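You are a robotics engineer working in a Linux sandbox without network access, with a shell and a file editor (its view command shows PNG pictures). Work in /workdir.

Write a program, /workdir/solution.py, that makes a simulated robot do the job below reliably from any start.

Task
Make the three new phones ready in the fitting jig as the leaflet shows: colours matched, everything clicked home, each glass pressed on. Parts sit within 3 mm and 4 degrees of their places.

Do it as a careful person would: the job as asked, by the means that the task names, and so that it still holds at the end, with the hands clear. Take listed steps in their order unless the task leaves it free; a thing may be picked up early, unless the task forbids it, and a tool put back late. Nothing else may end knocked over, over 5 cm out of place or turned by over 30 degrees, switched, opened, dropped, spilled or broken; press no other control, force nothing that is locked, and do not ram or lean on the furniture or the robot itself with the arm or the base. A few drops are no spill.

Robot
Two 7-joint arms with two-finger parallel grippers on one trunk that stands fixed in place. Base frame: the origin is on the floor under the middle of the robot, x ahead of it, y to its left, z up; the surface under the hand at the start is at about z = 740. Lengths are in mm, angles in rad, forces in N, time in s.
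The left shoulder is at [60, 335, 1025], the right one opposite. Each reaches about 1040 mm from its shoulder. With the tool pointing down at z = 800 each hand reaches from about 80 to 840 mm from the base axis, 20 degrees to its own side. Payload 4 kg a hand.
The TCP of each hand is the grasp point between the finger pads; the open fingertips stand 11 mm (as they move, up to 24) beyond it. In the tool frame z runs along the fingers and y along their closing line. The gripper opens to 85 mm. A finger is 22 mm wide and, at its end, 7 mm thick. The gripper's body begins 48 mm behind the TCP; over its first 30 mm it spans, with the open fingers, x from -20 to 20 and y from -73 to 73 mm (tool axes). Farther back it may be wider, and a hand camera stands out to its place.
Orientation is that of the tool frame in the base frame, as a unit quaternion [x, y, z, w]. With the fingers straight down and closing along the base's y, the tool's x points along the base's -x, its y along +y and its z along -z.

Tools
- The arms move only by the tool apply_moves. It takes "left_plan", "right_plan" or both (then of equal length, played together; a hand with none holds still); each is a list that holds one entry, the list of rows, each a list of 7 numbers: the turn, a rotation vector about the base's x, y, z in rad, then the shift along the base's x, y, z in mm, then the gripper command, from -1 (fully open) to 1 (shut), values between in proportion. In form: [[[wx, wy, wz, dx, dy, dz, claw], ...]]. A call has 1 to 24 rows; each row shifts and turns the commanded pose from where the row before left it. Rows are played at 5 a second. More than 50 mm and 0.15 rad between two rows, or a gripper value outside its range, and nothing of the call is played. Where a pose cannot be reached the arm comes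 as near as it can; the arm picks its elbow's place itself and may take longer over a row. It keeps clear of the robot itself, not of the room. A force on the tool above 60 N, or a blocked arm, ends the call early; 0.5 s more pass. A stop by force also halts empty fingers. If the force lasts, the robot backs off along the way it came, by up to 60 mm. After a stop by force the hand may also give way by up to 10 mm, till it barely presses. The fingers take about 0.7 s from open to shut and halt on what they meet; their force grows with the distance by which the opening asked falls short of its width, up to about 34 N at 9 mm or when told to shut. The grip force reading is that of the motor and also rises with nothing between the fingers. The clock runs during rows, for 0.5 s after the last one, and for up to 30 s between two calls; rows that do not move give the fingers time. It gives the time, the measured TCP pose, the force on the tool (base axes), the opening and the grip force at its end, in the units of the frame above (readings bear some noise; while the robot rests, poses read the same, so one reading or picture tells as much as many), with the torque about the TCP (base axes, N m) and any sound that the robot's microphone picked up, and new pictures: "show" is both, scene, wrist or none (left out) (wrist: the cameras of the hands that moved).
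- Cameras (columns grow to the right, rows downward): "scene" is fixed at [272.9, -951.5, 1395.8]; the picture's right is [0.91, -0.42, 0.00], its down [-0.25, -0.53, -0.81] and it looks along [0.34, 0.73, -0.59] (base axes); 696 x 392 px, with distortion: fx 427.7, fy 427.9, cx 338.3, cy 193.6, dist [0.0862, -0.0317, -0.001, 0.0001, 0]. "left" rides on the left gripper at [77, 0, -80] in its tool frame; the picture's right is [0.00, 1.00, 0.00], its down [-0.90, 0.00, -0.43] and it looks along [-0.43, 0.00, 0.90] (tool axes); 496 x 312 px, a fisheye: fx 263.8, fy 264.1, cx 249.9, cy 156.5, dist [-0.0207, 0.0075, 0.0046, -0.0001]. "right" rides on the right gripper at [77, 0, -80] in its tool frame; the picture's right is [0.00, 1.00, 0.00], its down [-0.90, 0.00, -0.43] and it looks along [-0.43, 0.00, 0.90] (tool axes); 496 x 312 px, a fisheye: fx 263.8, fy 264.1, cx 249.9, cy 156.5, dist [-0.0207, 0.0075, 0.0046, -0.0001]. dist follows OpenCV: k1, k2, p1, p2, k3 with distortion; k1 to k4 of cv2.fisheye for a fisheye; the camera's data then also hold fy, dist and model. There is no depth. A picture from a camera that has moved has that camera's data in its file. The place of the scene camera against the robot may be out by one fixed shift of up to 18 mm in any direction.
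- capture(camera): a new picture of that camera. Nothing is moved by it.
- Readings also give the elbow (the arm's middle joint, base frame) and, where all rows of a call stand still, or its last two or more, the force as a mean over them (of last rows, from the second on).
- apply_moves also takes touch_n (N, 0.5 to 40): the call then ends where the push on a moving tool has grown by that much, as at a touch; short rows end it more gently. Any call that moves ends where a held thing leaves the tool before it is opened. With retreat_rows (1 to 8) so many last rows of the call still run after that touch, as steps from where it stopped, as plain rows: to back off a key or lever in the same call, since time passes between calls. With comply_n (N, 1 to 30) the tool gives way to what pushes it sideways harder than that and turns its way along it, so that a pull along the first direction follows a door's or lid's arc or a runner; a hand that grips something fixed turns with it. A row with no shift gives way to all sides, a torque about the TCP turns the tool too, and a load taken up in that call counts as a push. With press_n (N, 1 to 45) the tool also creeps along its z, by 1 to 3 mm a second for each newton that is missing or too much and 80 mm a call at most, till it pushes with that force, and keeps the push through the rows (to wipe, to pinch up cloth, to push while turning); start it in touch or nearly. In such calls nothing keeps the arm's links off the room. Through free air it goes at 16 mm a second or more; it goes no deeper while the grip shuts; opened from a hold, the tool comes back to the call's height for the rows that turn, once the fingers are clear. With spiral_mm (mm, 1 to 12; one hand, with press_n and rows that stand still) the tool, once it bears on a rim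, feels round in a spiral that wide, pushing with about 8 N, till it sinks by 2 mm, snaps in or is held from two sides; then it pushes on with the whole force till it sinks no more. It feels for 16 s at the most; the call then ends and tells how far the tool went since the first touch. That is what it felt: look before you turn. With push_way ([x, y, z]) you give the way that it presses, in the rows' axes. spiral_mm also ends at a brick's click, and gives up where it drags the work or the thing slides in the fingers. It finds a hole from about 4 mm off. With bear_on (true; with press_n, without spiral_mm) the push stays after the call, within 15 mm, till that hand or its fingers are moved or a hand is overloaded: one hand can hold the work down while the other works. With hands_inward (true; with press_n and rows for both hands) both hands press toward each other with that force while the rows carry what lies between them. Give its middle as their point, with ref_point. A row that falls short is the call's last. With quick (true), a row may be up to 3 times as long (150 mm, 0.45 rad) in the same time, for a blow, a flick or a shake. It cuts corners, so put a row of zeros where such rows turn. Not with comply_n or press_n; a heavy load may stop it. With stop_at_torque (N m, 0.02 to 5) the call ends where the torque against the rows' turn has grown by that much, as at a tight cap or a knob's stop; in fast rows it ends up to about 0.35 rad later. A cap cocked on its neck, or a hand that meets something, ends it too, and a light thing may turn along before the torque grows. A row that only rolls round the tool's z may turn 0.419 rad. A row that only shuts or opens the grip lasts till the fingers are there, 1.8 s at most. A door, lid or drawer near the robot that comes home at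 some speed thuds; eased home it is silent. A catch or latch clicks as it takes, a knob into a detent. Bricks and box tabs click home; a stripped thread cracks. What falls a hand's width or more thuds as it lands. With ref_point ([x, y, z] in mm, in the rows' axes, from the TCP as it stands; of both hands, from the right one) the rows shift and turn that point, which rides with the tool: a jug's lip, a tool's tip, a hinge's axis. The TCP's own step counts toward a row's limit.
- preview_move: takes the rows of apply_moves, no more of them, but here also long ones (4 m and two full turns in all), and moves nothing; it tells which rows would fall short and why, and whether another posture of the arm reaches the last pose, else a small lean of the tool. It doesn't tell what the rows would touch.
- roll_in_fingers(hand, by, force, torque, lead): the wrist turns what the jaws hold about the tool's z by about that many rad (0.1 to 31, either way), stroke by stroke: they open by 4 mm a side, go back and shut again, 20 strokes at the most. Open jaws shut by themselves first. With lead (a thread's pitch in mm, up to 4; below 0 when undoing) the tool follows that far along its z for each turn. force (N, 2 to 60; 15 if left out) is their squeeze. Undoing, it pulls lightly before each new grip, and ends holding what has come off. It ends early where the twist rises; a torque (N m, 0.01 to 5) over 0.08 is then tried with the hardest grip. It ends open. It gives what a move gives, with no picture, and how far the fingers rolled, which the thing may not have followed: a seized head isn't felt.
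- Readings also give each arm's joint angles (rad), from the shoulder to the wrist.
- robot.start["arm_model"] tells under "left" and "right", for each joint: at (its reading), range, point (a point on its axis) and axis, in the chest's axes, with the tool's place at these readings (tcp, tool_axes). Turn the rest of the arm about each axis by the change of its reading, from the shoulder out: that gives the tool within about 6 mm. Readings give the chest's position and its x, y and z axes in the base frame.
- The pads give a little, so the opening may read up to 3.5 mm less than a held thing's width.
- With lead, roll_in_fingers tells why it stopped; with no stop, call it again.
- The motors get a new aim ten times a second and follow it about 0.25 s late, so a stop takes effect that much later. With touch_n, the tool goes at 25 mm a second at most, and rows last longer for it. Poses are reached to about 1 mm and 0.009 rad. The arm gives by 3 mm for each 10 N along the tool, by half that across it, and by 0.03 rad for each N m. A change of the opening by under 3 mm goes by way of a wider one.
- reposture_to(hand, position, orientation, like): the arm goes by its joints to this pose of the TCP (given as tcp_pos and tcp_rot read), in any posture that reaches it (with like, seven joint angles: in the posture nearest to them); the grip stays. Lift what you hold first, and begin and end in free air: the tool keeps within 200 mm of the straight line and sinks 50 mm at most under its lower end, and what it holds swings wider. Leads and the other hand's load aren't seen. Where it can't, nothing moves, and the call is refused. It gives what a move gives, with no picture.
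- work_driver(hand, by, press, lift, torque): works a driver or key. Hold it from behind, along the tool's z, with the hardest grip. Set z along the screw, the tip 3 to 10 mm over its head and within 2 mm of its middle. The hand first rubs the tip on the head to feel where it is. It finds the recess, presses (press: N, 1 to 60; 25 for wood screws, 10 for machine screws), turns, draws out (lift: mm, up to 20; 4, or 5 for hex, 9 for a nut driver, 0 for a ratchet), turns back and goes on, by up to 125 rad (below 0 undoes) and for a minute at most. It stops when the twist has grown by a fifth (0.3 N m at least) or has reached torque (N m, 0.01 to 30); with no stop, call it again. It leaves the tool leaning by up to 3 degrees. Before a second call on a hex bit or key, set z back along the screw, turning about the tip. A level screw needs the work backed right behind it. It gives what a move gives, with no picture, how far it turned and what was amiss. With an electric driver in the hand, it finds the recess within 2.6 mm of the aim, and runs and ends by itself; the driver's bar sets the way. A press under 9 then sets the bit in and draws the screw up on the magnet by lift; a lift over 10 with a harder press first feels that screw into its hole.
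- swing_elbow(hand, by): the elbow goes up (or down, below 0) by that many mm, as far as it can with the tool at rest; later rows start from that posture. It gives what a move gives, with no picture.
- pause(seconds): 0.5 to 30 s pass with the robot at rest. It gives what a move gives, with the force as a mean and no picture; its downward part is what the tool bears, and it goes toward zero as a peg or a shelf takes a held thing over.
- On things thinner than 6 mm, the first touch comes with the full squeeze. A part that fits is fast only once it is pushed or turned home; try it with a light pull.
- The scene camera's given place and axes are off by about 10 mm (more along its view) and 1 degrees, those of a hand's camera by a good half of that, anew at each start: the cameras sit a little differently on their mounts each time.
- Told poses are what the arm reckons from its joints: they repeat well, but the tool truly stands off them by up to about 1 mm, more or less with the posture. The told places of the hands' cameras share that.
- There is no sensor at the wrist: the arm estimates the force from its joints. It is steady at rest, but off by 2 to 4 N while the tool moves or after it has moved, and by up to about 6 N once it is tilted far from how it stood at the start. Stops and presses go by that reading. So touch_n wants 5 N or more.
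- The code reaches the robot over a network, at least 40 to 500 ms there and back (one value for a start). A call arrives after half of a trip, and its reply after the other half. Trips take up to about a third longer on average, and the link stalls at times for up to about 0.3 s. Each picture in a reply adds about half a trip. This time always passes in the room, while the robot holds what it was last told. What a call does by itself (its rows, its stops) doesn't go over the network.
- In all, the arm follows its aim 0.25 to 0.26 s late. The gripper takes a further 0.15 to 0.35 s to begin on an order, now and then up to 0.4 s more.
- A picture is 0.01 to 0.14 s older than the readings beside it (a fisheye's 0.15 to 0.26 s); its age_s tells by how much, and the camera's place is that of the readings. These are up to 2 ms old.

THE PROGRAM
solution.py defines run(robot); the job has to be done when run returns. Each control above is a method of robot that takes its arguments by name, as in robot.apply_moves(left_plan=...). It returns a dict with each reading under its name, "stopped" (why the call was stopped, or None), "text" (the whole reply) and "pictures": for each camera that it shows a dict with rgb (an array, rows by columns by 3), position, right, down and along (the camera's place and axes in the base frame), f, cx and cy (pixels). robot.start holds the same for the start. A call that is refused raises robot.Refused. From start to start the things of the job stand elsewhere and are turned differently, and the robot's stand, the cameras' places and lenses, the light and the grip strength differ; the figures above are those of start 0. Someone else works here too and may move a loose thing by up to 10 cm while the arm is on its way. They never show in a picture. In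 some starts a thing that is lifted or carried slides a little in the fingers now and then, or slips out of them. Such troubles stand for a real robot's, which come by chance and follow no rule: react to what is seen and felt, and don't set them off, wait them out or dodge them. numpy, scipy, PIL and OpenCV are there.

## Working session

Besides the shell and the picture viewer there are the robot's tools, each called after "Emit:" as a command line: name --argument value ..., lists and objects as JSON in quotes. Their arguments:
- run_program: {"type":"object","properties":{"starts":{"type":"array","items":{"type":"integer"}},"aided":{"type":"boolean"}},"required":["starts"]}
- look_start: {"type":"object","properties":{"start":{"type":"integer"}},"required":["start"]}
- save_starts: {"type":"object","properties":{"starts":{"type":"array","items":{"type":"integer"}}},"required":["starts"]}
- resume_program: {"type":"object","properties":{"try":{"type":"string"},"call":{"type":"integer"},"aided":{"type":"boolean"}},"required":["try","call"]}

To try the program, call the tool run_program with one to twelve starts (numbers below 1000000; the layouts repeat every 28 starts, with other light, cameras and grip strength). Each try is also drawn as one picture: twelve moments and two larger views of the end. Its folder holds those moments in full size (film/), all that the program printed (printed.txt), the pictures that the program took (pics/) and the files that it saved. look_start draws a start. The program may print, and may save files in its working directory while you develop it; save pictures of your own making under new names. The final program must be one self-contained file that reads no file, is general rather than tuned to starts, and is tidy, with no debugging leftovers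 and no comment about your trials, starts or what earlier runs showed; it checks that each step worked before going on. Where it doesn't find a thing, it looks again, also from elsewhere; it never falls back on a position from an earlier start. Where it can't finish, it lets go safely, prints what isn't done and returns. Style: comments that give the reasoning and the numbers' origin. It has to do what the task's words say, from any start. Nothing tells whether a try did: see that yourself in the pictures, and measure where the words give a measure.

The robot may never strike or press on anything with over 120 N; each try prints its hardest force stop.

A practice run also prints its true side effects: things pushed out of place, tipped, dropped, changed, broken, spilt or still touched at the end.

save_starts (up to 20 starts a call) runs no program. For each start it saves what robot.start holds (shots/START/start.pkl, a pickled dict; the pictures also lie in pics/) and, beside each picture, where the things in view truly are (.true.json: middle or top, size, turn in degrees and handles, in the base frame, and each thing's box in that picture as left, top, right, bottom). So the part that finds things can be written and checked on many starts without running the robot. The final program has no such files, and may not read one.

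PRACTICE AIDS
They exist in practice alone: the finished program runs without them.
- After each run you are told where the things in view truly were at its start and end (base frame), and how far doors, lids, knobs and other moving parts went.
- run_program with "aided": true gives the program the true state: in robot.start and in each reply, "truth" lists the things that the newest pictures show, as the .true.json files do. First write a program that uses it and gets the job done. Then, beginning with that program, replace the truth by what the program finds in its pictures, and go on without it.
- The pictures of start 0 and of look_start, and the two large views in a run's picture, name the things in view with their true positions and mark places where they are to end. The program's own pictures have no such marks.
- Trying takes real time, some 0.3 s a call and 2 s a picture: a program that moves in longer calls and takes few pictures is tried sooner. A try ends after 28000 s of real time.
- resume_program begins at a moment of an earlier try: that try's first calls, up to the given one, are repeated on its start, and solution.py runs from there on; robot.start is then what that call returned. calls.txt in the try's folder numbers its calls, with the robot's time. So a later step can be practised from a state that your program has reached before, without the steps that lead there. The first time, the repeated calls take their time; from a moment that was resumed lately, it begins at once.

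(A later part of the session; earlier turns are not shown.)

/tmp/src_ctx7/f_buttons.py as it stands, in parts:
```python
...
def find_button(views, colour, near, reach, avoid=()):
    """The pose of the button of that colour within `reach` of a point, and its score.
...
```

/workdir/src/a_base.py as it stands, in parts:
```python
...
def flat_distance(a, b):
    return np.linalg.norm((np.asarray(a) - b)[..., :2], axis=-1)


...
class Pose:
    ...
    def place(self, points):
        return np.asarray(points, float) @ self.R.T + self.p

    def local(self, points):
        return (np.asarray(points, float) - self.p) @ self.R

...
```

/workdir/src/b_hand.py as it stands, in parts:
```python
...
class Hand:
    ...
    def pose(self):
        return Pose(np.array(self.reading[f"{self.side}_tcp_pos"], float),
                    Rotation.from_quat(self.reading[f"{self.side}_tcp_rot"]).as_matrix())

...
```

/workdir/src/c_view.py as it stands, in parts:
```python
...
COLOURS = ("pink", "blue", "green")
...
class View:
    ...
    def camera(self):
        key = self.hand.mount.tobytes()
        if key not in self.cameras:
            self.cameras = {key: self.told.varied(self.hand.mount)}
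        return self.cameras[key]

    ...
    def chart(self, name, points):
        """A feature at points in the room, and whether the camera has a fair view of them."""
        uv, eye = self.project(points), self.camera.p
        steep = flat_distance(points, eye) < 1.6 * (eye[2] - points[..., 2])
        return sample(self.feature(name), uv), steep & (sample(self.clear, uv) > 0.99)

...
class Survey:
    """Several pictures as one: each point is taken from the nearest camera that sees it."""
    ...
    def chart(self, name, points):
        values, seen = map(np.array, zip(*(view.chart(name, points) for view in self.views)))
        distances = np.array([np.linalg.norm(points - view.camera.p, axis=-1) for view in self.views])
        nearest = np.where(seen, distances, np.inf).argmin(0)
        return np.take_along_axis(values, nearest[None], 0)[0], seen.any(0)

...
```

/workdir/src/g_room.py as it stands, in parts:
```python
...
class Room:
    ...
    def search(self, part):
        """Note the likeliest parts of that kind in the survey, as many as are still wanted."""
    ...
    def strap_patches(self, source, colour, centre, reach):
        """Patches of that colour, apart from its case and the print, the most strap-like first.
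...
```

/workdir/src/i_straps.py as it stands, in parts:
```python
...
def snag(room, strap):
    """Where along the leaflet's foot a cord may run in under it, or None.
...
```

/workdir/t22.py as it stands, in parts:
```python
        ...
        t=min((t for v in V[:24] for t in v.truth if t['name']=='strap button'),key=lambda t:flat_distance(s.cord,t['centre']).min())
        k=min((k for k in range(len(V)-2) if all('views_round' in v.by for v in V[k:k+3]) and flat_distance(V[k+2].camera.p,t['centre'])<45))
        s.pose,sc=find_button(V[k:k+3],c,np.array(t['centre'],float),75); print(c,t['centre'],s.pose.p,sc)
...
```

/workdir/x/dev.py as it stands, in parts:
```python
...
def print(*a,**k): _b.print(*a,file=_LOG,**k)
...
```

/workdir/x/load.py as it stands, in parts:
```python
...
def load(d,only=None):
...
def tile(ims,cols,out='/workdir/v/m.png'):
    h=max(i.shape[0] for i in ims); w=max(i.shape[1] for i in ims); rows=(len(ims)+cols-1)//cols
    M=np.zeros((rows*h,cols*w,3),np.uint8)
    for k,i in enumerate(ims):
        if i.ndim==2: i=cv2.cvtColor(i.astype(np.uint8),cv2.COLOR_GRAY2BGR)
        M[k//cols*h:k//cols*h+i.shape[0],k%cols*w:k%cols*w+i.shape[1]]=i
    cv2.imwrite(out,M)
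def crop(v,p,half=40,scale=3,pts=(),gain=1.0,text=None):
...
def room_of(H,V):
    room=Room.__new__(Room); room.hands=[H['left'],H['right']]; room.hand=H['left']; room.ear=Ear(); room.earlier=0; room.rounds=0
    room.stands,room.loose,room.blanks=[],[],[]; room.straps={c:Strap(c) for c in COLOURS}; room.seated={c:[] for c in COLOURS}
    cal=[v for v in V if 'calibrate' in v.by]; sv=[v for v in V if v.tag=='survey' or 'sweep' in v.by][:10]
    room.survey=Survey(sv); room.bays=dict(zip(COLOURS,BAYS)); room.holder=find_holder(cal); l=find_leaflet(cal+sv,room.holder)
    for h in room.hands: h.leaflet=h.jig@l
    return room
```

```bash
cd /workdir && sed -i "s/flat_distance(V\[k+2\].camera.p,t\['centre'\])<45/flat_distance(V[k+2].camera.p,t['centre'])<90/" t22.py; python3 t22.py 2>&1 | cut -c1-200
```

```text
runs/021_start75 leaflet [846.6 -65.3 740. ] [('pink', None, ['left', 'right']), ('blue', -160.2927044595943, ['right']), ('green', None, ['left', 'right'])]
blue [801.0, -220.0, 750.0] [ 799.5 -218.7  755.2] 0.6617839720507344
snag -154.51052334054359 1.3073672997641876
   move left [ 360.  520. 1000.] lean 0.00 yaw 0.70 wrist [452.95, 1.14, 2.99] {}
   move right [ 624.9 -335.5  892.7] lean 0.25 yaw -5.50 wrist [518.96, 0.72, -0.42] {}
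   move right [ 790.7 -220.4  777.6] lean 0.40 yaw -5.50 wrist [621.1, 0.57, -2.47] {}
   move right [ 790.7 -220.4  785.6] lean 0.40 yaw -5.50 wrist [621.64, 0.59, -2.47] {}
   move left [ 360.  520. 1000.] lean 0.00 yaw 0.70 wrist [452.95, 1.14, 2.99] {}
   move left [821.3 -57.4 840.9] lean 0.65 yaw 2.67 wrist [672.07, 0.53, -0.0] {}
   move left [842.8 -68.5 809. ] lean 0.65 yaw 2.67 wrist [694.06, 0.57, -0.0] {}
   move left [842.8 -68.5 769. ] lean 0.65 yaw 2.67 wrist [693.46, 0.51, -0.0] {'touch_n': 5}
   move left [842.8 -68.5 769. ] lean 0.65 yaw 2.67 wrist [693.46, 0.51, -0.0] {'press_n': 20.0, 'push_way': [0.2, 0.0, -0.98], 'bear_on': True}
   move right [ 790.7 -220.4  807.6] lean 0.40 yaw -5.50 wrist [623.65, 0.63, -2.47] {}
   move right [ 727.1 -220.3  807.6] lean 0.40 yaw -5.50 wrist [561.25, 0.46, -2.48] {}
   move left [842.8 -68.5 829. ] lean 0.65 yaw 2.67 wrist [695.22, 0.61, -0.0] {}
   move left [ 360.  520. 1000.] lean 0.00 yaw 0.70 wrist [452.95, 1.14, 2.99] {}
   move right [ 727.1 -220.3  807.6] lean 0.40 yaw -5.50 wrist [561.25, 0.46, -2.48] {}
   move right [ 727.1 -220.3  852.6] lean 0.40 yaw -5.50 wrist [568.46, 0.56, -2.49] {}
56.0
runs/021_start57 leaflet [849.7 -64.3 740. ] [('pink', None, ['left', 'right']), ('blue', None, ['left', 'right']), ('green', None, ['left', 'right'])]
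runs/021_start62 leaflet [796.  -28.8 740. ] [('pink', None, ['left', 'right']), ('blue', -61.60134580254614, ['right']), ('green', None, ['left', 'right'])]
blue [754.0, -71.0, 750.0] [755.5 -70.5 753.2] 0.6076480939287893
snag -53.98412386676276 0.0035878887017926804
   move left [ 360.  520. 1000.] lean 0.00 yaw 0.70 wrist [452.95, 1.14, 2.99] {}
   move right [ 600.6 -241.9  892.4] lean 0.13 yaw -5.45 wrist [542.67, 0.9, -0.75] {}
   move right [751.  -68.3 776.9] lean 0.22 yaw -5.45 wrist [696.26, 1.13, -2.81] {}
   move right [751.  -68.3 784.9] lean 0.22 yaw -5.45 wrist [696.93, 1.14, -2.81] {}
   move left [ 360.  520. 1000.] lean 0.00 yaw 0.70 wrist [452.95, 1.14, 2.99] {}
   move left [772.8  79.5 844.5] lean 0.55 yaw 2.80 wrist [601.22, 0.44, -0.0] {}
   move left [792.5  72.5 810.4] lean 0.55 yaw 2.80 wrist [618.29, 0.43, -0.0] {}
   move left [792.5  72.5 770.4] lean 0.55 yaw 2.80 wrist [616.4, 0.36, -0.0] {'touch_n': 5}
   move left [792.5  72.5 770.4] lean 0.55 yaw 2.80 wrist [616.4, 0.36, -0.0] {'press_n': 20.0, 'push_way': [0.2, 0.0, -0.98], 'bear_on': True}
   move right [751.  -68.3 806.9] lean 0.22 yaw -5.45 wrist [699.23, 1.18, -2.8] {}
   move right [680.7 -68.7 806.9] lean 0.22 yaw -5.45 wrist [636.43, 0.96, -2.9] {}
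   move right [680.7 -68.7 806.9] lean 0.22 yaw -5.45 wrist [636.43, 0.96, -2.9] {}
   move left [792.5  72.5 830.4] lean 0.55 yaw 2.80 wrist [620.2, 0.46, -0.0] {}
   move left [ 360.  520. 1000.] lean 0.00 yaw 0.70 wrist [452.95, 1.14, 2.99] {}
   move right [680.7 -68.7 806.9] lean 0.22 yaw -5.45 wrist [636.43, 0.96, -2.9] {}
   move right [680.7 -68.7 851.9] lean 0.22 yaw -5.45 wrist [643.93, 1.05, -2.87] {}
56.0
   move right [ 508.  -311.7  953.8] lean 0.10 yaw -0.70 wrist [483.08, 0.96, 0.13] {}
   move right [ 360. -520. 1000.] lean 0.00 yaw -0.70 wrist [452.95, 1.14, 2.99] {}
   move left [ 360.  520. 1000.] lean 0.00 yaw 0.70 wrist [452.95, 1.14, 2.99] {}
   move left [581.5  85.2 831.8] lean 0.00 yaw 0.00 wrist [589.82, 1.01, 2.69] {}
   move left [615.   85.2 851.8] lean 0.00 yaw 0.00 wrist [623.7, 1.13, 2.72] {}
['the glass of the pink bay is not fitted', 'the blue case of the blue bay is not fitted', 'the phone of the blue bay is not fitted', 'the bumper of the blue bay is not fitted', 'the glass of the blue
   move left [615.   85.2 851.8] lean 0.00 yaw -0.00 wrist [623.7, 1.13, 2.72] {}
   move left [572.   85.2 790.4] lean 0.00 yaw 0.00 wrist [574.59, 0.9, 2.69] {}
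   move left [572.   85.2 790.4] lean 0.00 yaw 0.00 wrist [574.59, 0.9, 2.69] {}
   move left [572.   85.2 782.4] lean 0.00 yaw 0.00 wrist [573.6, 0.89, 2.69] {'touch_n': 6.0}
   move left [572.   85.2 782.4] lean 0.00 yaw 0.00 wrist [573.6, 0.89, 2.69] {'press_n': 16.0, 'push_way': [-0.28420005600333814, 0.13867345877167503, -0.9486832980505138]}
   move left [572.   85.2 827.4] lean 0.00 yaw 0.00 wrist [580.57, 0.98, 2.69] {}
   move left [572.   85.2 827.4] lean 0.00 yaw 0.00 wrist [580.57, 0.98, 2.69] {}
   move left [537.   85.2 790.4] lean 0.00 yaw 0.00 wrist [543.64, 0.83, 2.66] {}
   move left [537.   85.2 790.4] lean 0.00 yaw 0.00 wrist [543.64, 0.83, 2.66] {}
   move left [537.   85.2 782.4] lean 0.00 yaw 0.00 wrist [542.59, 0.81, 2.66] {'touch_n': 6.0}
   move left [537.   85.2 782.4] lean 0.00 yaw 0.00 wrist [542.59, 0.81, 2.66] {'press_n': 16.0, 'push_way': [-0.2801292533523132, 0.14672287284631358, -0.9486832980505138]}
   move left [537.   85.2 827.4] lean 0.00 yaw 0.00 wrist [549.96, 0.91, 2.66] {}
   move left [537.   85.2 827.4] lean 0.00 yaw 0.00 wrist [549.96, 0.91, 2.66] {}
   move left [607.   85.2 790.4] lean 0.00 yaw 0.00 wrist [605.98, 0.98, 2.71] {}
   move left [607.   85.2 790.4] lean 0.00 yaw 0.00 wrist [605.98, 0.98, 2.71] {}
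   move left [607.   85.2 782.4] lean 0.00 yaw 0.00 wrist [605.04, 0.97, 2.71] {'touch_n': 6.0}
   move left [607.   85.2 782.4] lean 0.00 yaw 0.00 wrist [605.04, 0.97, 2.71] {'press_n': 16.0, 'push_way': [-0.2876489682847755, 0.1313699777144847, -0.9486832980505138]}
   move left [607.   85.2 827.4] lean 0.00 yaw 0.00 wrist [611.65, 1.06, 2.71] {}
   move left [ 494.6 -302.1  852.5] lean 0.24 yaw 0.00 wrist [709.57, 1.2, 2.18] {}
```

```bash
cd /workdir && grep -n "== park" -A3 runs/021_start57/log.txt | head -24 | cut -c1-170; cat > t23.py <<'E'
exec(open('x/load.py').read())
H,V=load('runs/021_start57'); room=room_of(H,V)
for part in map(Case,COLOURS): room.search(part)
ims=[]
ks=[k for k in range(len(V)-2) if all('views_round' in v.by for v in V[k:k+3]) and abs(V[k].camera.p[1]-V[k+1].camera.p[1])>100][:7]
seen=set()
for k in ks:
    t=min((t for t in V[k+2].truth if t['name']=='strap button'),key=lambda t:flat_distance(V[k+2].camera.p,t['centre'])); c0=np.array(t['centre'],float)
    c=max(COLOURS,key=lambda c:sum(w.chart(c,c0[None]+[0,0,2])[0][0] for w in V[k:k+3]))
    if c in seen: continue
    seen.add(c); s=room.straps[c]
    s.pose,sc=find_button(V[k:k+3],c,c0,75)
    s.cord=np.concatenate([s.pose.p[None],*(p for _,p in room.strap_patches(Survey(V[k:k+3]),c,s.pose.p,(100,100))[:2])]); print(k,c,s.pose.p,'snag',snag(room,s),room.hand.leaflet.local(s.cord)[:,0].max())
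    ims.append(crop(V[k+2],s.pose.p+20*X,110,2.4,[(s.cord,(0,0,255)),(room.hand.leaflet.place([(0,y,0) for y in range(-210,211,5)]),(0,255,0))]))
tile(ims,3)
E
python3 t23.py
```

```text
1:== park blue t=91.2 pic 24
2-   p24 button score 0.61 near [721.  -96.5] [721.5 -98.1 750.4] y-152.1 t57.5| true-est [ 0.   1.  -1.7] yaw 243 tilt 53
3-   plan right pick 9 put 59 goal [745.6 -65.6 757.9] y-164.9 t8.0
4-   took w13.7
--
17:== park pink t=259.3 pic 35
18-   p35 button score 0.64 near [ 791.5 -188. ] [ 785.6 -192.3  753.4] y60.6 t11.3| true-est [-1.2  1.2 -0.5] yaw 44 tilt 7
19-   plan right pick 18 put 14 goal [744.1  19.4 757. ] y0.0 t0.0
20-   took w14.5
--
25:== park green t=315.9 pic 42
26-   p42 button score 0.66 near [515.5  44.5] [510.1  43.5 753. ] y-30.2 t6.5| true-est [-0.4 -0.5 -0. ] yaw -39 tilt 10
27-   plan right pick 9 put 7 goal [ 744.1 -150.6  757. ] y0.0 t0.0
28-   took w14.5
--
168:== park pink t=1000.9 pic 113
169-   p113 button score 0.45 near [763.9 -53.2] [764.4 -52.8 749.8] y115.3 t168.4| true-est [-0.9  0.4 -0.7] yaw -87 tilt 162
170-   no plan
171-   no plan
--
216:== park blue t=1157.3 pic 137
217-      >> r t 1161.5 [788.8 -75.4 836.8] ['stops so far: 6, the hardest at 71 N']
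218-      >> r t 1163.2 [736.9 -15.2 828.7] ['stops so far: 6, the hardest at 71 N']
219-      >> r t 1165.5 [ 742.1 -143.5  822.5] ['stops so far: 6, the hardest at 71 N']
24 blue [721.6 -98.2 750.2] snag None -117.14551015445295
35 pink [ 785.7 -192.3  753.4] snag -91.46658873882896 -3.6900414077065844
41 green [510.5  42.9 752.9] snag None -239.42583630649878
```

View /workdir/v/m.png

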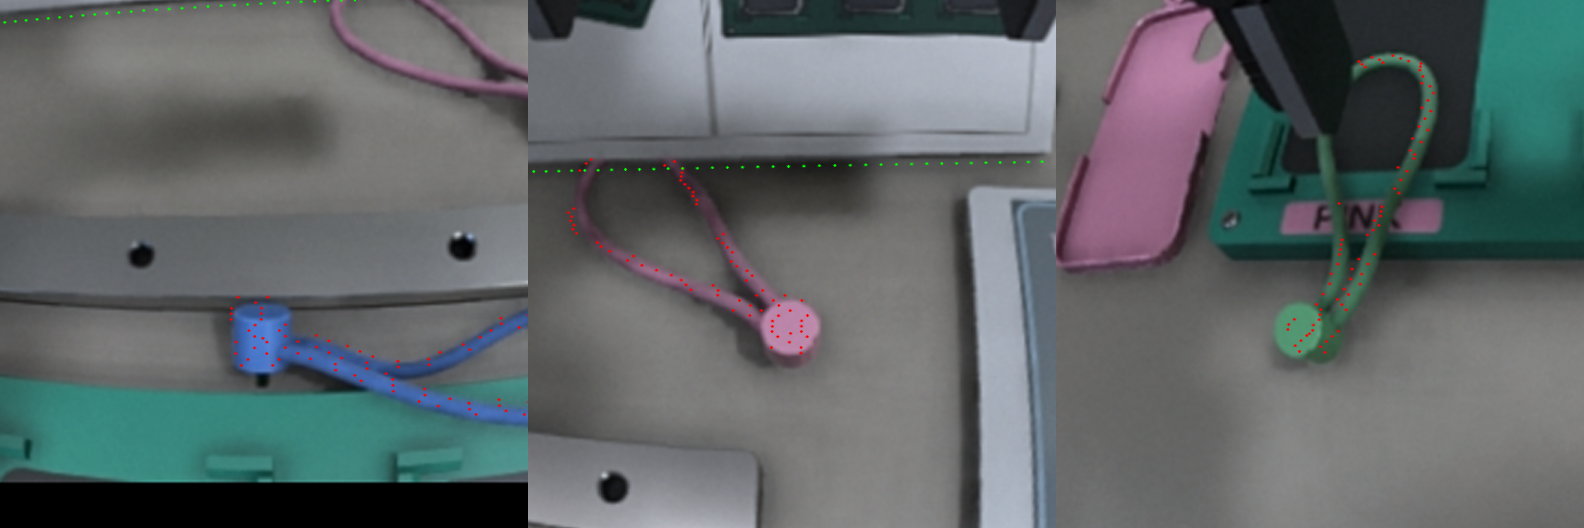

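Emit:
run_program --starts '[85,90,103,100,101,84,86,91,93,99,102,94]' --aided true

```text
start 85: the program ran to its end; ended at 1063 s after 610 calls; force stops 0; side effects: none; picture: runs/026_start85/film.png
truly, at the start (base frame, mm): compact case middle [604.0, 136.0, 743.0], turned -86.0 degrees; screen glass middle [768.0, -279.0, 757.0], turned -94.0 degrees; compact case middle [558.0, 355.0, 743.0], turned -103.0 degrees; screen glass middle [762.0, -359.0, 757.0], turned -94.0 degrees; compact case middle [568.0, 233.0, 743.0], turned -81.0 degrees; screen glass middle [753.0, -482.0, 757.0], turned 136.0 degrees; compact phone middle [762.0, 323.0, 755.0], turned -90.0 degrees; front bumper middle [503.0, -258.0, 754.0], turned -111.0 degrees; strap button middle [785.0, -192.0, 750.0], turned -46.0 degrees; compact phone middle [762.0, 235.0, 755.0], turned -90.0 degrees; front bumper middle [471.0, -342.0, 754.0], turned -111.0 degrees; strap button middle [719.0, -98.0, 747.0], turned 153.0 degrees; compact phone middle [762.0, 147.0, 755.0], turned -90.0 degrees; front bumper middle [440.0, -426.0, 754.0], turned -111.0 degrees; strap button middle [510.0, 43.0, 750.0], turned -129.0 degrees; phone rest middle [762.0, 235.0, 745.0], turned -90.0 degrees
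truly, at the end (base frame, mm): compact case middle [628.0, 35.0, 755.0], turned -90.0 degrees; screen glass middle [621.0, 34.0, 771.0], turned 90.0 degrees; compact case middle [630.0, -65.0, 755.0], turned -90.0 degrees; screen glass middle [624.0, -65.0, 771.0], turned 91.0 degrees; compact case middle [630.0, -165.0, 755.0], turned -90.0 degrees; screen glass middle [623.0, -165.0, 771.0], turned -91.0 degrees; compact phone middle [623.0, -165.0, 758.0], turned -90.0 degrees; front bumper middle [621.0, 35.0, 762.0], turned -90.0 degrees; strap button middle [693.0, 47.0, 763.0], turned -74.0 degrees; compact phone middle [623.0, -65.0, 758.0], turned -90.0 degrees; front bumper middle [623.0, -65.0, 762.0], turned -90.0 degrees; strap button middle [695.0, -52.0, 763.0], turned -78.0 degrees; compact phone middle [621.0, 35.0, 758.0], turned -90.0 degrees; front bumper middle [623.0, -165.0, 762.0], turned 90.0 degrees; strap button middle [694.0, -153.0, 763.0], turned -93.0 degrees; bumper rest middle [471.0, -342.0, 745.0], turned -111.0 degrees

start 90: the program did not end by itself; ended at 90 s after 54 calls; force stops 0; side effects: none; picture: runs/026_start90/film.png
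truly, at the start (base frame, mm): compact case middle [440.0, 192.0, 743.0], turned -85.0 degrees; screen glass middle [712.0, -235.0, 757.0], turned -90.0 degrees; compact case middle [514.0, 418.0, 743.0], turned -80.0 degrees; screen glass middle [712.0, -315.0, 757.0], turned -90.0 degrees; compact case middle [436.0, 307.0, 743.0], turned -79.0 degrees; screen glass middle [730.0, -477.0, 749.0], turned 104.0 degrees; compact phone middle [710.0, 364.0, 755.0], turned -90.0 degrees; front bumper middle [504.0, -250.0, 754.0], turned -90.0 degrees; strap button middle [756.0, -137.0, 747.0], turned -91.0 degrees; compact phone middle [711.0, 276.0, 755.0], turned -90.0 degrees; front bumper middle [504.0, -340.0, 754.0], turned -90.0 degrees; strap button middle [754.0, -71.0, 750.0], turned -112.0 degrees; compact phone middle [711.0, 188.0, 755.0], turned -90.0 degrees; front bumper middle [505.0, -430.0, 754.0], turned -90.0 degrees; strap button middle [539.0, 225.0, 750.0], turned -159.0 degrees; hand strap middle [557.0, 177.0, 744.0]
truly, at the end (base frame, mm): compact case middle [440.0, 192.0, 743.0], turned -85.0 degrees; screen glass middle [712.0, -235.0, 757.0], turned -90.0 degrees; compact case middle [514.0, 418.0, 743.0], turned -80.0 degrees; screen glass middle [712.0, -315.0, 757.0], turned -90.0 degrees; compact case middle [436.0, 307.0, 743.0], turned -79.0 degrees; screen glass middle [730.0, -477.0, 749.0], turned 104.0 degrees; compact phone middle [710.0, 364.0, 755.0], turned -90.0 degrees; front bumper middle [504.0, -250.0, 754.0], turned -90.0 degrees; strap button middle [756.0, -137.0, 747.0], turned -91.0 degrees; compact phone middle [711.0, 276.0, 755.0], turned -90.0 degrees; front bumper middle [504.0, -340.0, 754.0],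 turned -90.0 degrees; strap button middle [754.0, -71.0, 750.0], turned -112.0 degrees; compact phone middle [711.0, 188.0, 755.0], turned -90.0 degrees; front bumper middle [505.0, -430.0, 754.0], turned -90.0 degrees; strap button middle [539.0, 225.0, 750.0], turned -159.0 degrees; strap holder middle [694.0, -15.0, 745.0], turned -90.0 degrees

start 103: the program ran to its end; ended at 1008 s after 626 calls; force stops 0; side effects: none; picture: runs/026_start103/film.png
truly, at the start (base frame, mm): compact case middle [529.0, 142.0, 743.0], turned -88.0 degrees; screen glass middle [756.0, -304.0, 757.0], turned 75.0 degrees; compact case middle [484.0, 354.0, 743.0], turned -112.0 degrees; screen glass middle [746.0, -389.0, 757.0], turned -90.0 degrees; compact case middle [599.0, 238.0, 743.0], turned -91.0 degrees; screen glass middle [811.0, -529.0, 754.0], turned -46.0 degrees; compact phone middle [761.0, 354.0, 755.0], turned -88.0 degrees; front bumper middle [527.0, -308.0, 754.0], turned -96.0 degrees; strap button middle [639.0, 238.0, 749.0], turned 72.0 degrees; compact phone middle [764.0, 266.0, 755.0], turned -88.0 degrees; front bumper middle [518.0, -397.0, 754.0], turned -96.0 degrees; strap button middle [801.0, -220.0, 750.0], turned -82.0 degrees; compact phone middle [768.0, 178.0, 755.0], turned -88.0 degrees; front bumper middle [509.0, -487.0, 754.0], turned -96.0 degrees; strap button middle [469.0, 131.0, 752.0], turned -62.0 degrees; hand strap middle [512.0, 115.0, 749.0]
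truly, at the end (base frame, mm): compact case middle [629.0, 35.0, 755.0], turned -90.0 degrees; screen glass middle [621.0, 36.0, 771.0], turned -89.0 degrees; compact case middle [629.0, -65.0, 755.0], turned -89.0 degrees; screen glass middle [622.0, -64.0, 771.0], turned 91.0 degrees; compact case middle [630.0, -165.0, 755.0], turned -89.0 degrees; screen glass middle [623.0, -165.0, 771.0], turned 90.0 degrees; compact phone middle [623.0, -165.0, 758.0], turned -90.0 degrees; front bumper middle [622.0, 35.0, 762.0], turned 90.0 degrees; strap button middle [694.0, 48.0, 763.0], turned -85.0 degrees; compact phone middle [622.0, -65.0, 758.0], turned -89.0 degrees; front bumper middle [622.0, -65.0, 762.0], turned 91.0 degrees; strap button middle [694.0, -52.0, 763.0], turned -82.0 degrees; compact phone middle [622.0, 35.0, 758.0], turned -90.0 degrees; front bumper middle [623.0, -165.0, 762.0], turned 90.0 degrees; strap button middle [695.0, -152.0, 763.0], turned -78.0 degrees; bumper rest middle [518.0, -397.0, 745.0], turned -96.0 degrees

start 100: the program ran to its end; ended at 990 s after 614 calls; force stops 0; side effects: none; picture: runs/026_start100/film.png
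truly, at the start (base frame, mm): compact case middle [613.0, 95.0, 743.0], turned -84.0 degrees; screen glass middle [766.0, -320.0, 757.0], turned 146.0 degrees; compact case middle [497.0, 291.0, 743.0], turned -83.0 degrees; screen glass middle [754.0, -447.0, 757.0], turned -89.0 degrees; compact case middle [550.0, 201.0, 743.0], turned -91.0 degrees; screen glass middle [805.0, -563.0, 757.0], turned -12.0 degrees; compact phone middle [762.0, 315.0, 755.0], turned -89.0 degrees; front bumper middle [508.0, -345.0, 754.0], turned -99.0 degrees; strap button middle [468.0, 33.0, 750.0], turned -176.0 degrees; compact phone middle [763.0, 227.0, 755.0], turned -89.0 degrees; front bumper middle [494.0, -434.0, 754.0], turned -99.0 degrees; strap button middle [740.0, 54.0, 748.0], turned 95.0 degrees; compact phone middle [764.0, 139.0, 755.0], turned -89.0 degrees; front bumper middle [481.0, -523.0, 754.0], turned -99.0 degrees; strap button middle [488.0, -67.0, 747.0], turned -130.0 degrees; hand strap middle [451.0, -102.0, 743.0]
truly, at the end (base frame, mm): compact case middle [629.0, -15.0, 755.0], turned -90.0 degrees; screen glass middle [620.0, -15.0, 771.0], turned -90.0 degrees; compact case middle [628.0, -115.0, 755.0], turned -90.0 degrees; screen glass middle [621.0, -115.0, 771.0], turned 90.0 degrees; compact case middle [630.0, -215.0, 755.0], turned -90.0 degrees; screen glass middle [623.0, -215.0, 771.0], turned 90.0 degrees; compact phone middle [623.0, -215.0, 758.0], turned -90.0 degrees; front bumper middle [621.0, -15.0, 762.0], turned 90.0 degrees; strap button middle [693.0, -3.0, 763.0], turned -85.0 degrees; compact phone middle [621.0, -115.0, 758.0], turned -90.0 degrees; front bumper middle [621.0, -115.0, 762.0], turned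 90.0 degrees; strap button middle [693.0, -102.0, 763.0], turned -95.0 degrees; compact phone middle [621.0, -15.0, 758.0], turned -90.0 degrees; front bumper middle [623.0, -215.0, 762.0], turned -90.0 degrees; strap button middle [695.0, -203.0, 763.0], turned -100.0 degrees; bumper rest middle [494.0, -434.0, 745.0], turned -99.0 degrees

start 101: the program ran to its end; ended at 2651 s after 1506 calls; force stops 1, the hardest at 60 N; side effects: none; picture: runs/026_start101/film.png
truly, at the start (base frame, mm): compact case middle [519.0, 145.0, 743.0], turned -90.0 degrees; screen glass middle [700.0, -316.0, 757.0], turned -91.0 degrees; compact case middle [505.0, 355.0, 743.0], turned -106.0 degrees; screen glass middle [699.0, -396.0, 757.0], turned -91.0 degrees; compact case middle [474.0, 237.0, 743.0], turned -100.0 degrees; screen glass middle [775.0, -493.0, 756.0], turned -87.0 degrees; compact phone middle [712.0, 323.0, 755.0], turned -90.0 degrees; front bumper middle [406.0, -263.0, 754.0], turned -68.0 degrees; strap button middle [619.0, 130.0, 750.0], turned 179.0 degrees; compact phone middle [712.0, 235.0, 755.0], turned -90.0 degrees; front bumper middle [440.0, -347.0, 754.0], turned -68.0 degrees; strap button middle [553.0, 141.0, 749.0], turned 76.0 degrees; compact phone middle [712.0, 147.0, 755.0], turned -90.0 degrees; front bumper middle [473.0, -430.0, 754.0], turned -68.0 degrees; strap button middle [555.0, 90.0, 755.0], turned 10.0 degrees; strap holder middle [694.0, -65.0, 745.0], turned -90.0 degrees
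truly, at the end (base frame, mm): compact case middle [579.0, 35.0, 755.0], turned -91.0 degrees; screen glass middle [572.0, 35.0, 771.0], turned 89.0 degrees; compact case middle [580.0, -65.0, 755.0], turned -90.0 degrees; screen glass middle [572.0, -65.0, 771.0], turned 90.0 degrees; compact case middle [580.0, -164.0, 755.0], turned -90.0 degrees; screen glass middle [572.0, -165.0, 771.0], turned 90.0 degrees; compact phone middle [573.0, -164.0, 758.0], turned -90.0 degrees; front bumper middle [572.0, 35.0, 762.0], turned -90.0 degrees; strap button middle [644.0, 47.0, 763.0], turned -79.0 degrees; compact phone middle [573.0, -65.0, 758.0], turned -90.0 degrees; front bumper middle [573.0, -65.0, 762.0], turned -90.0 degrees; strap button middle [645.0, -53.0, 763.0], turned -83.0 degrees; compact phone middle [572.0, 35.0, 758.0], turned -91.0 degrees; front bumper middle [573.0, -164.0, 762.0], turned -90.0 degrees; strap button middle [644.0, -153.0, 763.0], turned -96.0 degrees; bumper rest middle [440.0, -347.0, 745.0], turned -68.0 degrees

start 84: the program did not end by itself; ended at 72 s after 54 calls; force stops 0; side effects: none; picture: runs/026_start84/film.png
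truly, at the start (base frame, mm): compact case middle [536.0, 108.0, 743.0], turned -93.0 degrees; screen glass middle [722.0, -382.0, 757.0], turned -91.0 degrees; compact case middle [542.0, 322.0, 743.0], turned -106.0 degrees; screen glass middle [721.0, -462.0, 757.0], turned -91.0 degrees; compact case middle [550.0, 192.0, 743.0], turned -92.0 degrees; screen glass middle [756.0, -567.0, 757.0], turned -71.0 degrees; compact phone middle [715.0, 288.0, 755.0], turned -91.0 degrees; front bumper middle [543.0, -374.0, 754.0], turned -112.0 degrees; strap button middle [594.0, 190.0, 749.0], turned -43.0 degrees; compact phone middle [713.0, 200.0, 755.0], turned -91.0 degrees; front bumper middle [509.0, -457.0, 754.0], turned -112.0 degrees; strap button middle [579.0, -292.0, 747.0], turned 164.0 degrees; compact phone middle [712.0, 112.0, 755.0], turned -91.0 degrees; front bumper middle [475.0, -540.0, 754.0], turned -112.0 degrees; strap button middle [483.0, -225.0, 755.0], turned -146.0 degrees; hand strap middle [622.0, 232.0, 745.0]
truly, at the end (base frame, mm): compact case middle [536.0, 108.0, 743.0], turned -93.0 degrees; screen glass middle [722.0, -382.0, 757.0], turned -91.0 degrees; compact case middle [542.0, 322.0, 743.0], turned -106.0 degrees; screen glass middle [721.0, -462.0, 757.0], turned -91.0 degrees; compact case middle [550.0, 192.0, 743.0], turned -92.0 degrees; screen glass middle [756.0, -567.0, 757.0], turned -71.0 degrees; compact phone middle [715.0, 288.0, 755.0], turned -91.0 degrees; front bumper middle [543.0, -374.0, 754.0], turned -112.0 degrees; strap button middle [594.0, 190.0, 749.0], turned -43.0 degrees; compact phone middle [713.0, 200.0, 755.0], turned -91.0 degrees; front bumper middle [509.0, -457.0, 754.0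], turned -112.0 degrees; strap button middle [579.0, -292.0, 747.0], turned 164.0 degrees; compact phone middle [712.0, 112.0, 755.0], turned -91.0 degrees; front bumper middle [475.0, -540.0, 754.0], turned -112.0 degrees; strap button middle [483.0, -225.0, 755.0], turned -146.0 degrees; strap holder middle [694.0, -115.0, 745.0], turned -90.0 degrees

start 86: the program ran to its end; ended at 1038 s after 581 calls; force stops 0; side effects: none; picture: runs/026_start86/film.png
truly, at the start (base frame, mm): compact case middle [554.0, 193.0, 743.0], turned -88.0 degrees; screen glass middle [710.0, -250.0, 757.0], turned -88.0 degrees; compact case middle [549.0, 406.0, 743.0], turned -73.0 degrees; screen glass middle [767.0, -465.0, 755.0], turned 137.0 degrees; compact case middle [522.0, 295.0, 743.0], turned -86.0 degrees; screen glass middle [608.0, -522.0, 749.0], turned -71.0 degrees; compact phone middle [712.0, 373.0, 755.0], turned -90.0 degrees; front bumper middle [564.0, -232.0, 754.0], turned -90.0 degrees; strap button middle [454.0, 113.0, 750.0], turned 71.0 degrees; compact phone middle [712.0, 285.0, 755.0], turned -90.0 degrees; front bumper middle [564.0, -322.0, 754.0], turned -90.0 degrees; strap button middle [670.0, -128.0, 750.0], turned -49.0 degrees; compact phone middle [712.0, 197.0, 755.0], turned -90.0 degrees; front bumper middle [564.0, -412.0, 754.0], turned -90.0 degrees; strap button middle [667.0, 127.0, 750.0], turned 37.0 degrees; hand strap middle [405.0, 129.0, 744.0]
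truly, at the end (base frame, mm): compact case middle [580.0, 85.0, 755.0], turned -91.0 degrees; screen glass middle [573.0, 85.0, 771.0], turned 89.0 degrees; compact case middle [579.0, -15.0, 755.0], turned -90.0 degrees; screen glass middle [572.0, -15.0, 771.0], turned -90.0 degrees; compact case middle [580.0, -115.0, 755.0], turned -90.0 degrees; screen glass middle [573.0, -114.0, 771.0], turned -90.0 degrees; compact phone middle [573.0, -115.0, 758.0], turned -90.0 degrees; front bumper middle [572.0, 85.0, 762.0], turned 89.0 degrees; strap button middle [644.0, 96.0, 763.0], turned -80.0 degrees; compact phone middle [572.0, -15.0, 758.0], turned -90.0 degrees; front bumper middle [572.0, -15.0, 762.0], turned 90.0 degrees; strap button middle [644.0, -3.0, 763.0], turned -96.0 degrees; compact phone middle [572.0, 85.0, 758.0], turned -91.0 degrees; front bumper middle [573.0, -115.0, 762.0], turned 90.0 degrees; strap button middle [645.0, -103.0, 763.0], turned -73.0 degrees; bumper rest middle [564.0, -322.0, 745.0], turned -90.0 degrees

start 91: the program ran to its end; ended at 891 s after 530 calls; force stops 0; side effects: none; picture: runs/026_start91/film.png
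truly, at the start (base frame, mm): compact case middle [554.0, 143.0, 743.0], turned -88.0 degrees; screen glass middle [720.0, -280.0, 757.0], turned -91.0 degrees; compact case middle [534.0, 357.0, 743.0], turned -80.0 degrees; screen glass middle [728.0, -391.0, 757.0], turned 7.0 degrees; compact case middle [494.0, 247.0, 743.0], turned -80.0 degrees; screen glass middle [714.0, -507.0, 754.0], turned -106.0 degrees; compact phone middle [714.0, 357.0, 755.0], turned -92.0 degrees; front bumper middle [395.0, -215.0, 754.0], turned -70.0 degrees; strap button middle [431.0, -12.0, 750.0], turned -107.0 degrees; compact phone middle [711.0, 269.0, 755.0], turned -92.0 degrees; front bumper middle [427.0, -300.0, 754.0], turned -70.0 degrees; strap button middle [663.0, -183.0, 754.0], turned -35.0 degrees; compact phone middle [709.0, 181.0, 755.0], turned -92.0 degrees; front bumper middle [458.0, -384.0, 754.0], turned -70.0 degrees; strap button middle [380.0, 60.0, 750.0], turned -5.0 degrees; phone rest middle [711.0, 269.0, 745.0], turned -92.0 degrees
truly, at the end (base frame, mm): compact case middle [580.0, 35.0, 755.0], turned -90.0 degrees; screen glass middle [573.0, 35.0, 771.0], turned 89.0 degrees; compact case middle [580.0, -65.0, 755.0], turned -90.0 degrees; screen glass middle [573.0, -65.0, 771.0], turned 90.0 degrees; compact case middle [579.0, -165.0, 755.0], turned -90.0 degrees; screen glass middle [571.0, -165.0, 771.0], turned 90.0 degrees; compact phone middle [572.0, -165.0, 758.0], turned -90.0 degrees; front bumper middle [573.0, 35.0, 762.0], turned -90.0 degrees; strap button middle [645.0, 46.0, 763.0], turned -76.0 degrees; compact phone middle [573.0, -65.0, 758.0], turned -90.0 degrees; front bumper middle [573.0, -65.0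, 762.0], turned 90.0 degrees; strap button middle [645.0, -53.0, 763.0], turned -75.0 degrees; compact phone middle [573.0, 35.0, 758.0], turned -90.0 degrees; front bumper middle [572.0, -165.0, 762.0], turned -90.0 degrees; strap button middle [644.0, -154.0, 763.0], turned -77.0 degrees; bumper rest middle [427.0, -300.0, 745.0], turned -70.0 degrees

start 93: the program ran to its end; ended at 1017 s after 544 calls; force stops 0; side effects: none; picture: runs/026_start93/film.png
truly, at the start (base frame, mm): compact case middle [554.0, 193.0, 743.0], turned -88.0 degrees; screen glass middle [700.0, -190.0, 758.0], turned -163.0 degrees; compact case middle [492.0, 375.0, 743.0], turned -91.0 degrees; screen glass middle [708.0, -478.0, 749.0], turned 90.0 degrees; compact case middle [562.0, 280.0, 743.0], turned -87.0 degrees; screen glass middle [730.0, -342.0, 757.0], turned 86.0 degrees; compact phone middle [710.0, 413.0, 755.0], turned -89.0 degrees; front bumper middle [501.0, -254.0, 754.0], turned -110.0 degrees; strap button middle [421.0, -148.0, 750.0], turned 21.0 degrees; compact phone middle [711.0, 325.0, 755.0], turned -89.0 degrees; front bumper middle [470.0, -339.0, 754.0], turned -110.0 degrees; strap button middle [452.0, 45.0, 750.0], turned -160.0 degrees; compact phone middle [713.0, 237.0, 755.0], turned -89.0 degrees; front bumper middle [440.0, -423.0, 754.0], turned -110.0 degrees; strap button middle [416.0, 150.0, 750.0], turned 15.0 degrees; hand strap middle [402.0, 200.0, 744.0]
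truly, at the end (base frame, mm): compact case middle [579.0, 85.0, 755.0], turned -90.0 degrees; screen glass middle [572.0, 85.0, 771.0], turned 90.0 degrees; compact case middle [580.0, -14.0, 755.0], turned -90.0 degrees; screen glass middle [573.0, -115.0, 771.0], turned -90.0 degrees; compact case middle [580.0, -114.0, 755.0], turned -90.0 degrees; screen glass middle [573.0, -14.0, 771.0], turned -90.0 degrees; compact phone middle [573.0, -114.0, 758.0], turned -90.0 degrees; front bumper middle [571.0, 85.0, 762.0], turned -90.0 degrees; strap button middle [643.0, 97.0, 763.0], turned -97.0 degrees; compact phone middle [573.0, -14.0, 758.0], turned -90.0 degrees; front bumper middle [573.0, -14.0, 762.0], turned -90.0 degrees; strap button middle [645.0, -3.0, 763.0], turned -97.0 degrees; compact phone middle [571.0, 85.0, 758.0], turned -90.0 degrees; front bumper middle [573.0, -114.0, 762.0], turned 90.0 degrees; strap button middle [645.0, -102.0, 763.0], turned -88.0 degrees; bumper rest middle [470.0, -339.0, 745.0], turned -110.0 degrees

start 99: the program ran to its end; ended at 939 s after 567 calls; force stops 0; side effects: none; picture: runs/026_start99/film.png
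truly, at the start (base frame, mm): compact case middle [486.0, 146.0, 743.0], turned -93.0 degrees; screen glass middle [706.0, -287.0, 757.0], turned 69.0 degrees; compact case middle [445.0, 354.0, 743.0], turned -70.0 degrees; screen glass middle [738.0, -440.0, 757.0], turned 84.0 degrees; compact case middle [503.0, 243.0, 743.0], turned -91.0 degrees; screen glass middle [580.0, -574.0, 749.0], turned -85.0 degrees; compact phone middle [726.0, 315.0, 755.0], turned -92.0 degrees; front bumper middle [420.0, -250.0, 754.0], turned -62.0 degrees; strap button middle [613.0, 169.0, 750.0], turned -169.0 degrees; compact phone middle [723.0, 227.0, 755.0], turned -92.0 degrees; front bumper middle [463.0, -330.0, 754.0], turned -62.0 degrees; strap button middle [744.0, -157.0, 750.0], turned -56.0 degrees; compact phone middle [720.0, 139.0, 755.0], turned -92.0 degrees; front bumper middle [505.0, -409.0, 754.0], turned -62.0 degrees; strap button middle [479.0, 343.0, 752.0], turned -110.0 degrees; bumper rest middle [463.0, -330.0, 745.0], turned -62.0 degrees
truly, at the end (base frame, mm): compact case middle [580.0, 35.0, 755.0], turned -90.0 degrees; screen glass middle [572.0, 34.0, 771.0], turned 90.0 degrees; compact case middle [580.0, -65.0, 755.0], turned -90.0 degrees; screen glass middle [573.0, -65.0, 771.0], turned -90.0 degrees; compact case middle [580.0, -165.0, 755.0], turned -90.0 degrees; screen glass middle [572.0, -166.0, 771.0], turned -90.0 degrees; compact phone middle [573.0, -165.0, 758.0], turned -91.0 degrees; front bumper middle [572.0, 35.0, 762.0], turned -90.0 degrees; strap button middle [644.0, 47.0, 763.0], turned -80.0 degrees; compact phone middle [573.0, -65.0, 758.0], turned -90.0 degrees; front bumper middle [573.0,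 -65.0, 762.0], turned -90.0 degrees; strap button middle [645.0, -52.0, 763.0], turned -79.0 degrees; compact phone middle [572.0, 35.0, 758.0], turned -90.0 degrees; front bumper middle [573.0, -165.0, 762.0], turned -90.0 degrees; strap button middle [645.0, -153.0, 763.0], turned -81.0 degrees; bumper rest middle [463.0, -330.0, 745.0], turned -62.0 degrees

start 102: the program did not end by itself; ended at 80 s after 55 calls; force stops 0; side effects: none; picture: runs/026_start102/film.png
truly, at the start (base frame, mm): compact case middle [611.0, 189.0, 743.0], turned -89.0 degrees; screen glass middle [745.0, -214.0, 758.0], turned -13.0 degrees; compact case middle [522.0, 393.0, 743.0], turned -97.0 degrees; screen glass middle [765.0, -335.0, 757.0], turned -90.0 degrees; compact case middle [588.0, 286.0, 743.0], turned -82.0 degrees; screen glass middle [830.0, -487.0, 749.0], turned -47.0 degrees; compact phone middle [758.0, 374.0, 755.0], turned -87.0 degrees; front bumper middle [568.0, -233.0, 754.0], turned -103.0 degrees; strap button middle [556.0, 174.0, 749.0], turned -138.0 degrees; compact phone middle [762.0, 286.0, 755.0], turned -87.0 degrees; front bumper middle [549.0, -321.0, 754.0], turned -103.0 degrees; strap button middle [769.0, 118.0, 747.0], turned -126.0 degrees; compact phone middle [766.0, 199.0, 755.0], turned -87.0 degrees; front bumper middle [529.0, -409.0, 754.0], turned -103.0 degrees; strap button middle [650.0, 251.0, 747.0], turned 88.0 degrees; bumper rest middle [549.0, -321.0, 745.0], turned -103.0 degrees
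truly, at the end (base frame, mm): compact case middle [611.0, 189.0, 743.0], turned -89.0 degrees; screen glass middle [745.0, -214.0, 758.0], turned -13.0 degrees; compact case middle [522.0, 393.0, 743.0], turned -97.0 degrees; screen glass middle [765.0, -335.0, 757.0], turned -90.0 degrees; compact case middle [588.0, 286.0, 743.0], turned -82.0 degrees; screen glass middle [830.0, -487.0, 749.0], turned -47.0 degrees; compact phone middle [758.0, 374.0, 755.0], turned -87.0 degrees; front bumper middle [568.0, -233.0, 754.0], turned -103.0 degrees; strap button middle [556.0, 174.0, 749.0], turned -138.0 degrees; compact phone middle [762.0, 286.0, 755.0], turned -87.0 degrees; front bumper middle [549.0, -321.0, 754.0], turned -103.0 degrees; strap button middle [769.0, 118.0, 747.0], turned -126.0 degrees; compact phone middle [766.0, 199.0, 755.0], turned -87.0 degrees; front bumper middle [529.0, -409.0, 754.0], turned -103.0 degrees; strap button middle [650.0, 251.0, 747.0], turned 88.0 degrees; hand strap middle [756.0, 69.0, 752.0]

start 94: the program ran to its end; ended at 955 s after 581 calls; force stops 0; side effects: none; picture: runs/026_start94/film.png
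truly, at the start (base frame, mm): compact case middle [587.0, 103.0, 743.0], turned -93.0 degrees; screen glass middle [752.0, -343.0, 757.0], turned -87.0 degrees; compact case middle [610.0, 326.0, 743.0], turned -89.0 degrees; screen glass middle [756.0, -423.0, 757.0], turned -87.0 degrees; compact case middle [577.0, 215.0, 743.0], turned -72.0 degrees; screen glass middle [838.0, -535.0, 756.0], turned 87.0 degrees; compact phone middle [771.0, 278.0, 755.0], turned -89.0 degrees; front bumper middle [594.0, -356.0, 754.0], turned -99.0 degrees; strap button middle [810.0, -275.0, 750.0], turned 54.0 degrees; compact phone middle [771.0, 190.0, 755.0], turned -89.0 degrees; front bumper middle [580.0, -445.0, 754.0], turned -99.0 degrees; strap button middle [527.0, -153.0, 750.0], turned -53.0 degrees; compact phone middle [772.0, 102.0, 755.0], turned -89.0 degrees; front bumper middle [566.0, -534.0, 754.0], turned -99.0 degrees; strap button middle [532.0, 120.0, 749.0], turned -24.0 degrees; hand strap middle [574.0, -159.0, 755.0]
truly, at the end (base frame, mm): compact case middle [629.0, -15.0, 755.0], turned -89.0 degrees; screen glass middle [622.0, -15.0, 771.0], turned 91.0 degrees; compact case middle [629.0, -114.0, 755.0], turned -90.0 degrees; screen glass middle [623.0, -114.0, 771.0], turned 90.0 degrees; compact case middle [630.0, -215.0, 755.0], turned -90.0 degrees; screen glass middle [622.0, -215.0, 771.0], turned 90.0 degrees; compact phone middle [622.0, -215.0, 758.0], turned -90.0 degrees; front bumper middle [622.0, -15.0, 762.0], turned 91.0 degrees; strap button middle [694.0, -2.0, 763.0], turned -87.0 degrees; compact phone middle [622.0, -114.0, 758.0], turned -90.0 degrees; front bumper middle [622.0, -114.0, 762.0], turned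 90.0 degrees; strap button middle [694.0, -102.0, 763.0], turned -81.0 degrees; compact phone middle [622.0, -15.0, 758.0], turned -89.0 degrees; front bumper middle [622.0, -215.0, 762.0], turned 90.0 degrees; strap button middle [694.0, -203.0, 763.0], turned -98.0 degrees; bumper rest middle [580.0, -445.0, 745.0], turned -99.0 degrees
```

```bash
cd /workdir; for s in 90 84 102; do echo == $s; ls runs/026_start$s | grep -v '^p0' ; tail -3 runs/026_start$s/calls.txt; cat runs/026_start$s/printed.txt | tail -5; cat runs/026_start$s/log.txt | tail -5; done; free -m; nproc; cat /sys/fs/cgroup/memory.max /sys/fs/cgroup/memory.events /sys/fs/cgroup/memory.peak 2>/dev/null; dmesg 2>/dev/null | tail -5; for d in runs/026_*; do echo $d $(stat -c '%y' $d/p000.pkl $d/p023.pkl $d/p024.pkl $d/log.txt 2>/dev/null| cut -c12-19); done
```

```text
== 90
calls.txt
film
film.png
log.txt
pics
printed.txt
solution.py
52 87.3 s capture
53 89.8 s apply_moves
54 90.1 s capture
== 84
calls.txt
film
film.png
log.txt
pics
printed.txt
solution.py
52 69.6 s capture
53 71.4 s apply_moves
54 71.4 s capture
== 102
calls.txt
film
film.png
log.txt
pics
printed.txt
solution.py
53 77.4 s capture
54 79.4 s apply_moves
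55 79.5 s capture
               total        used        free      shared  buff/cache   available
Mem:            3984         371        3013          13         834        3613
Swap:              0           0           0
2
runs/026_start100 18:25:56 18:27:30 18:31:47 18:51:02
runs/026_start101 18:25:00 18:26:47 18:31:01 19:35:18
runs/026_start102 18:25:36 18:27:19 18:25:24
runs/026_start103 18:24:59 18:26:42 18:30:32 18:51:34
runs/026_start84 18:25:02 18:26:44 18:24:55
runs/026_start85 18:25:24 18:27:10 18:31:49 18:51:59
runs/026_start86 18:25:00 18:26:51 18:30:59 18:50:22
runs/026_start90 18:25:26 18:27:18 18:25:22
runs/026_start91 18:26:04 18:27:40 18:31:54 18:48:19
runs/026_start93 18:26:03 18:27:48 18:31:54 18:49:53
runs/026_start94 18:25:29 18:27:13 18:31:36 18:49:34
runs/026_start99 18:25:59 18:27:36 18:31:46 18:49:58
```

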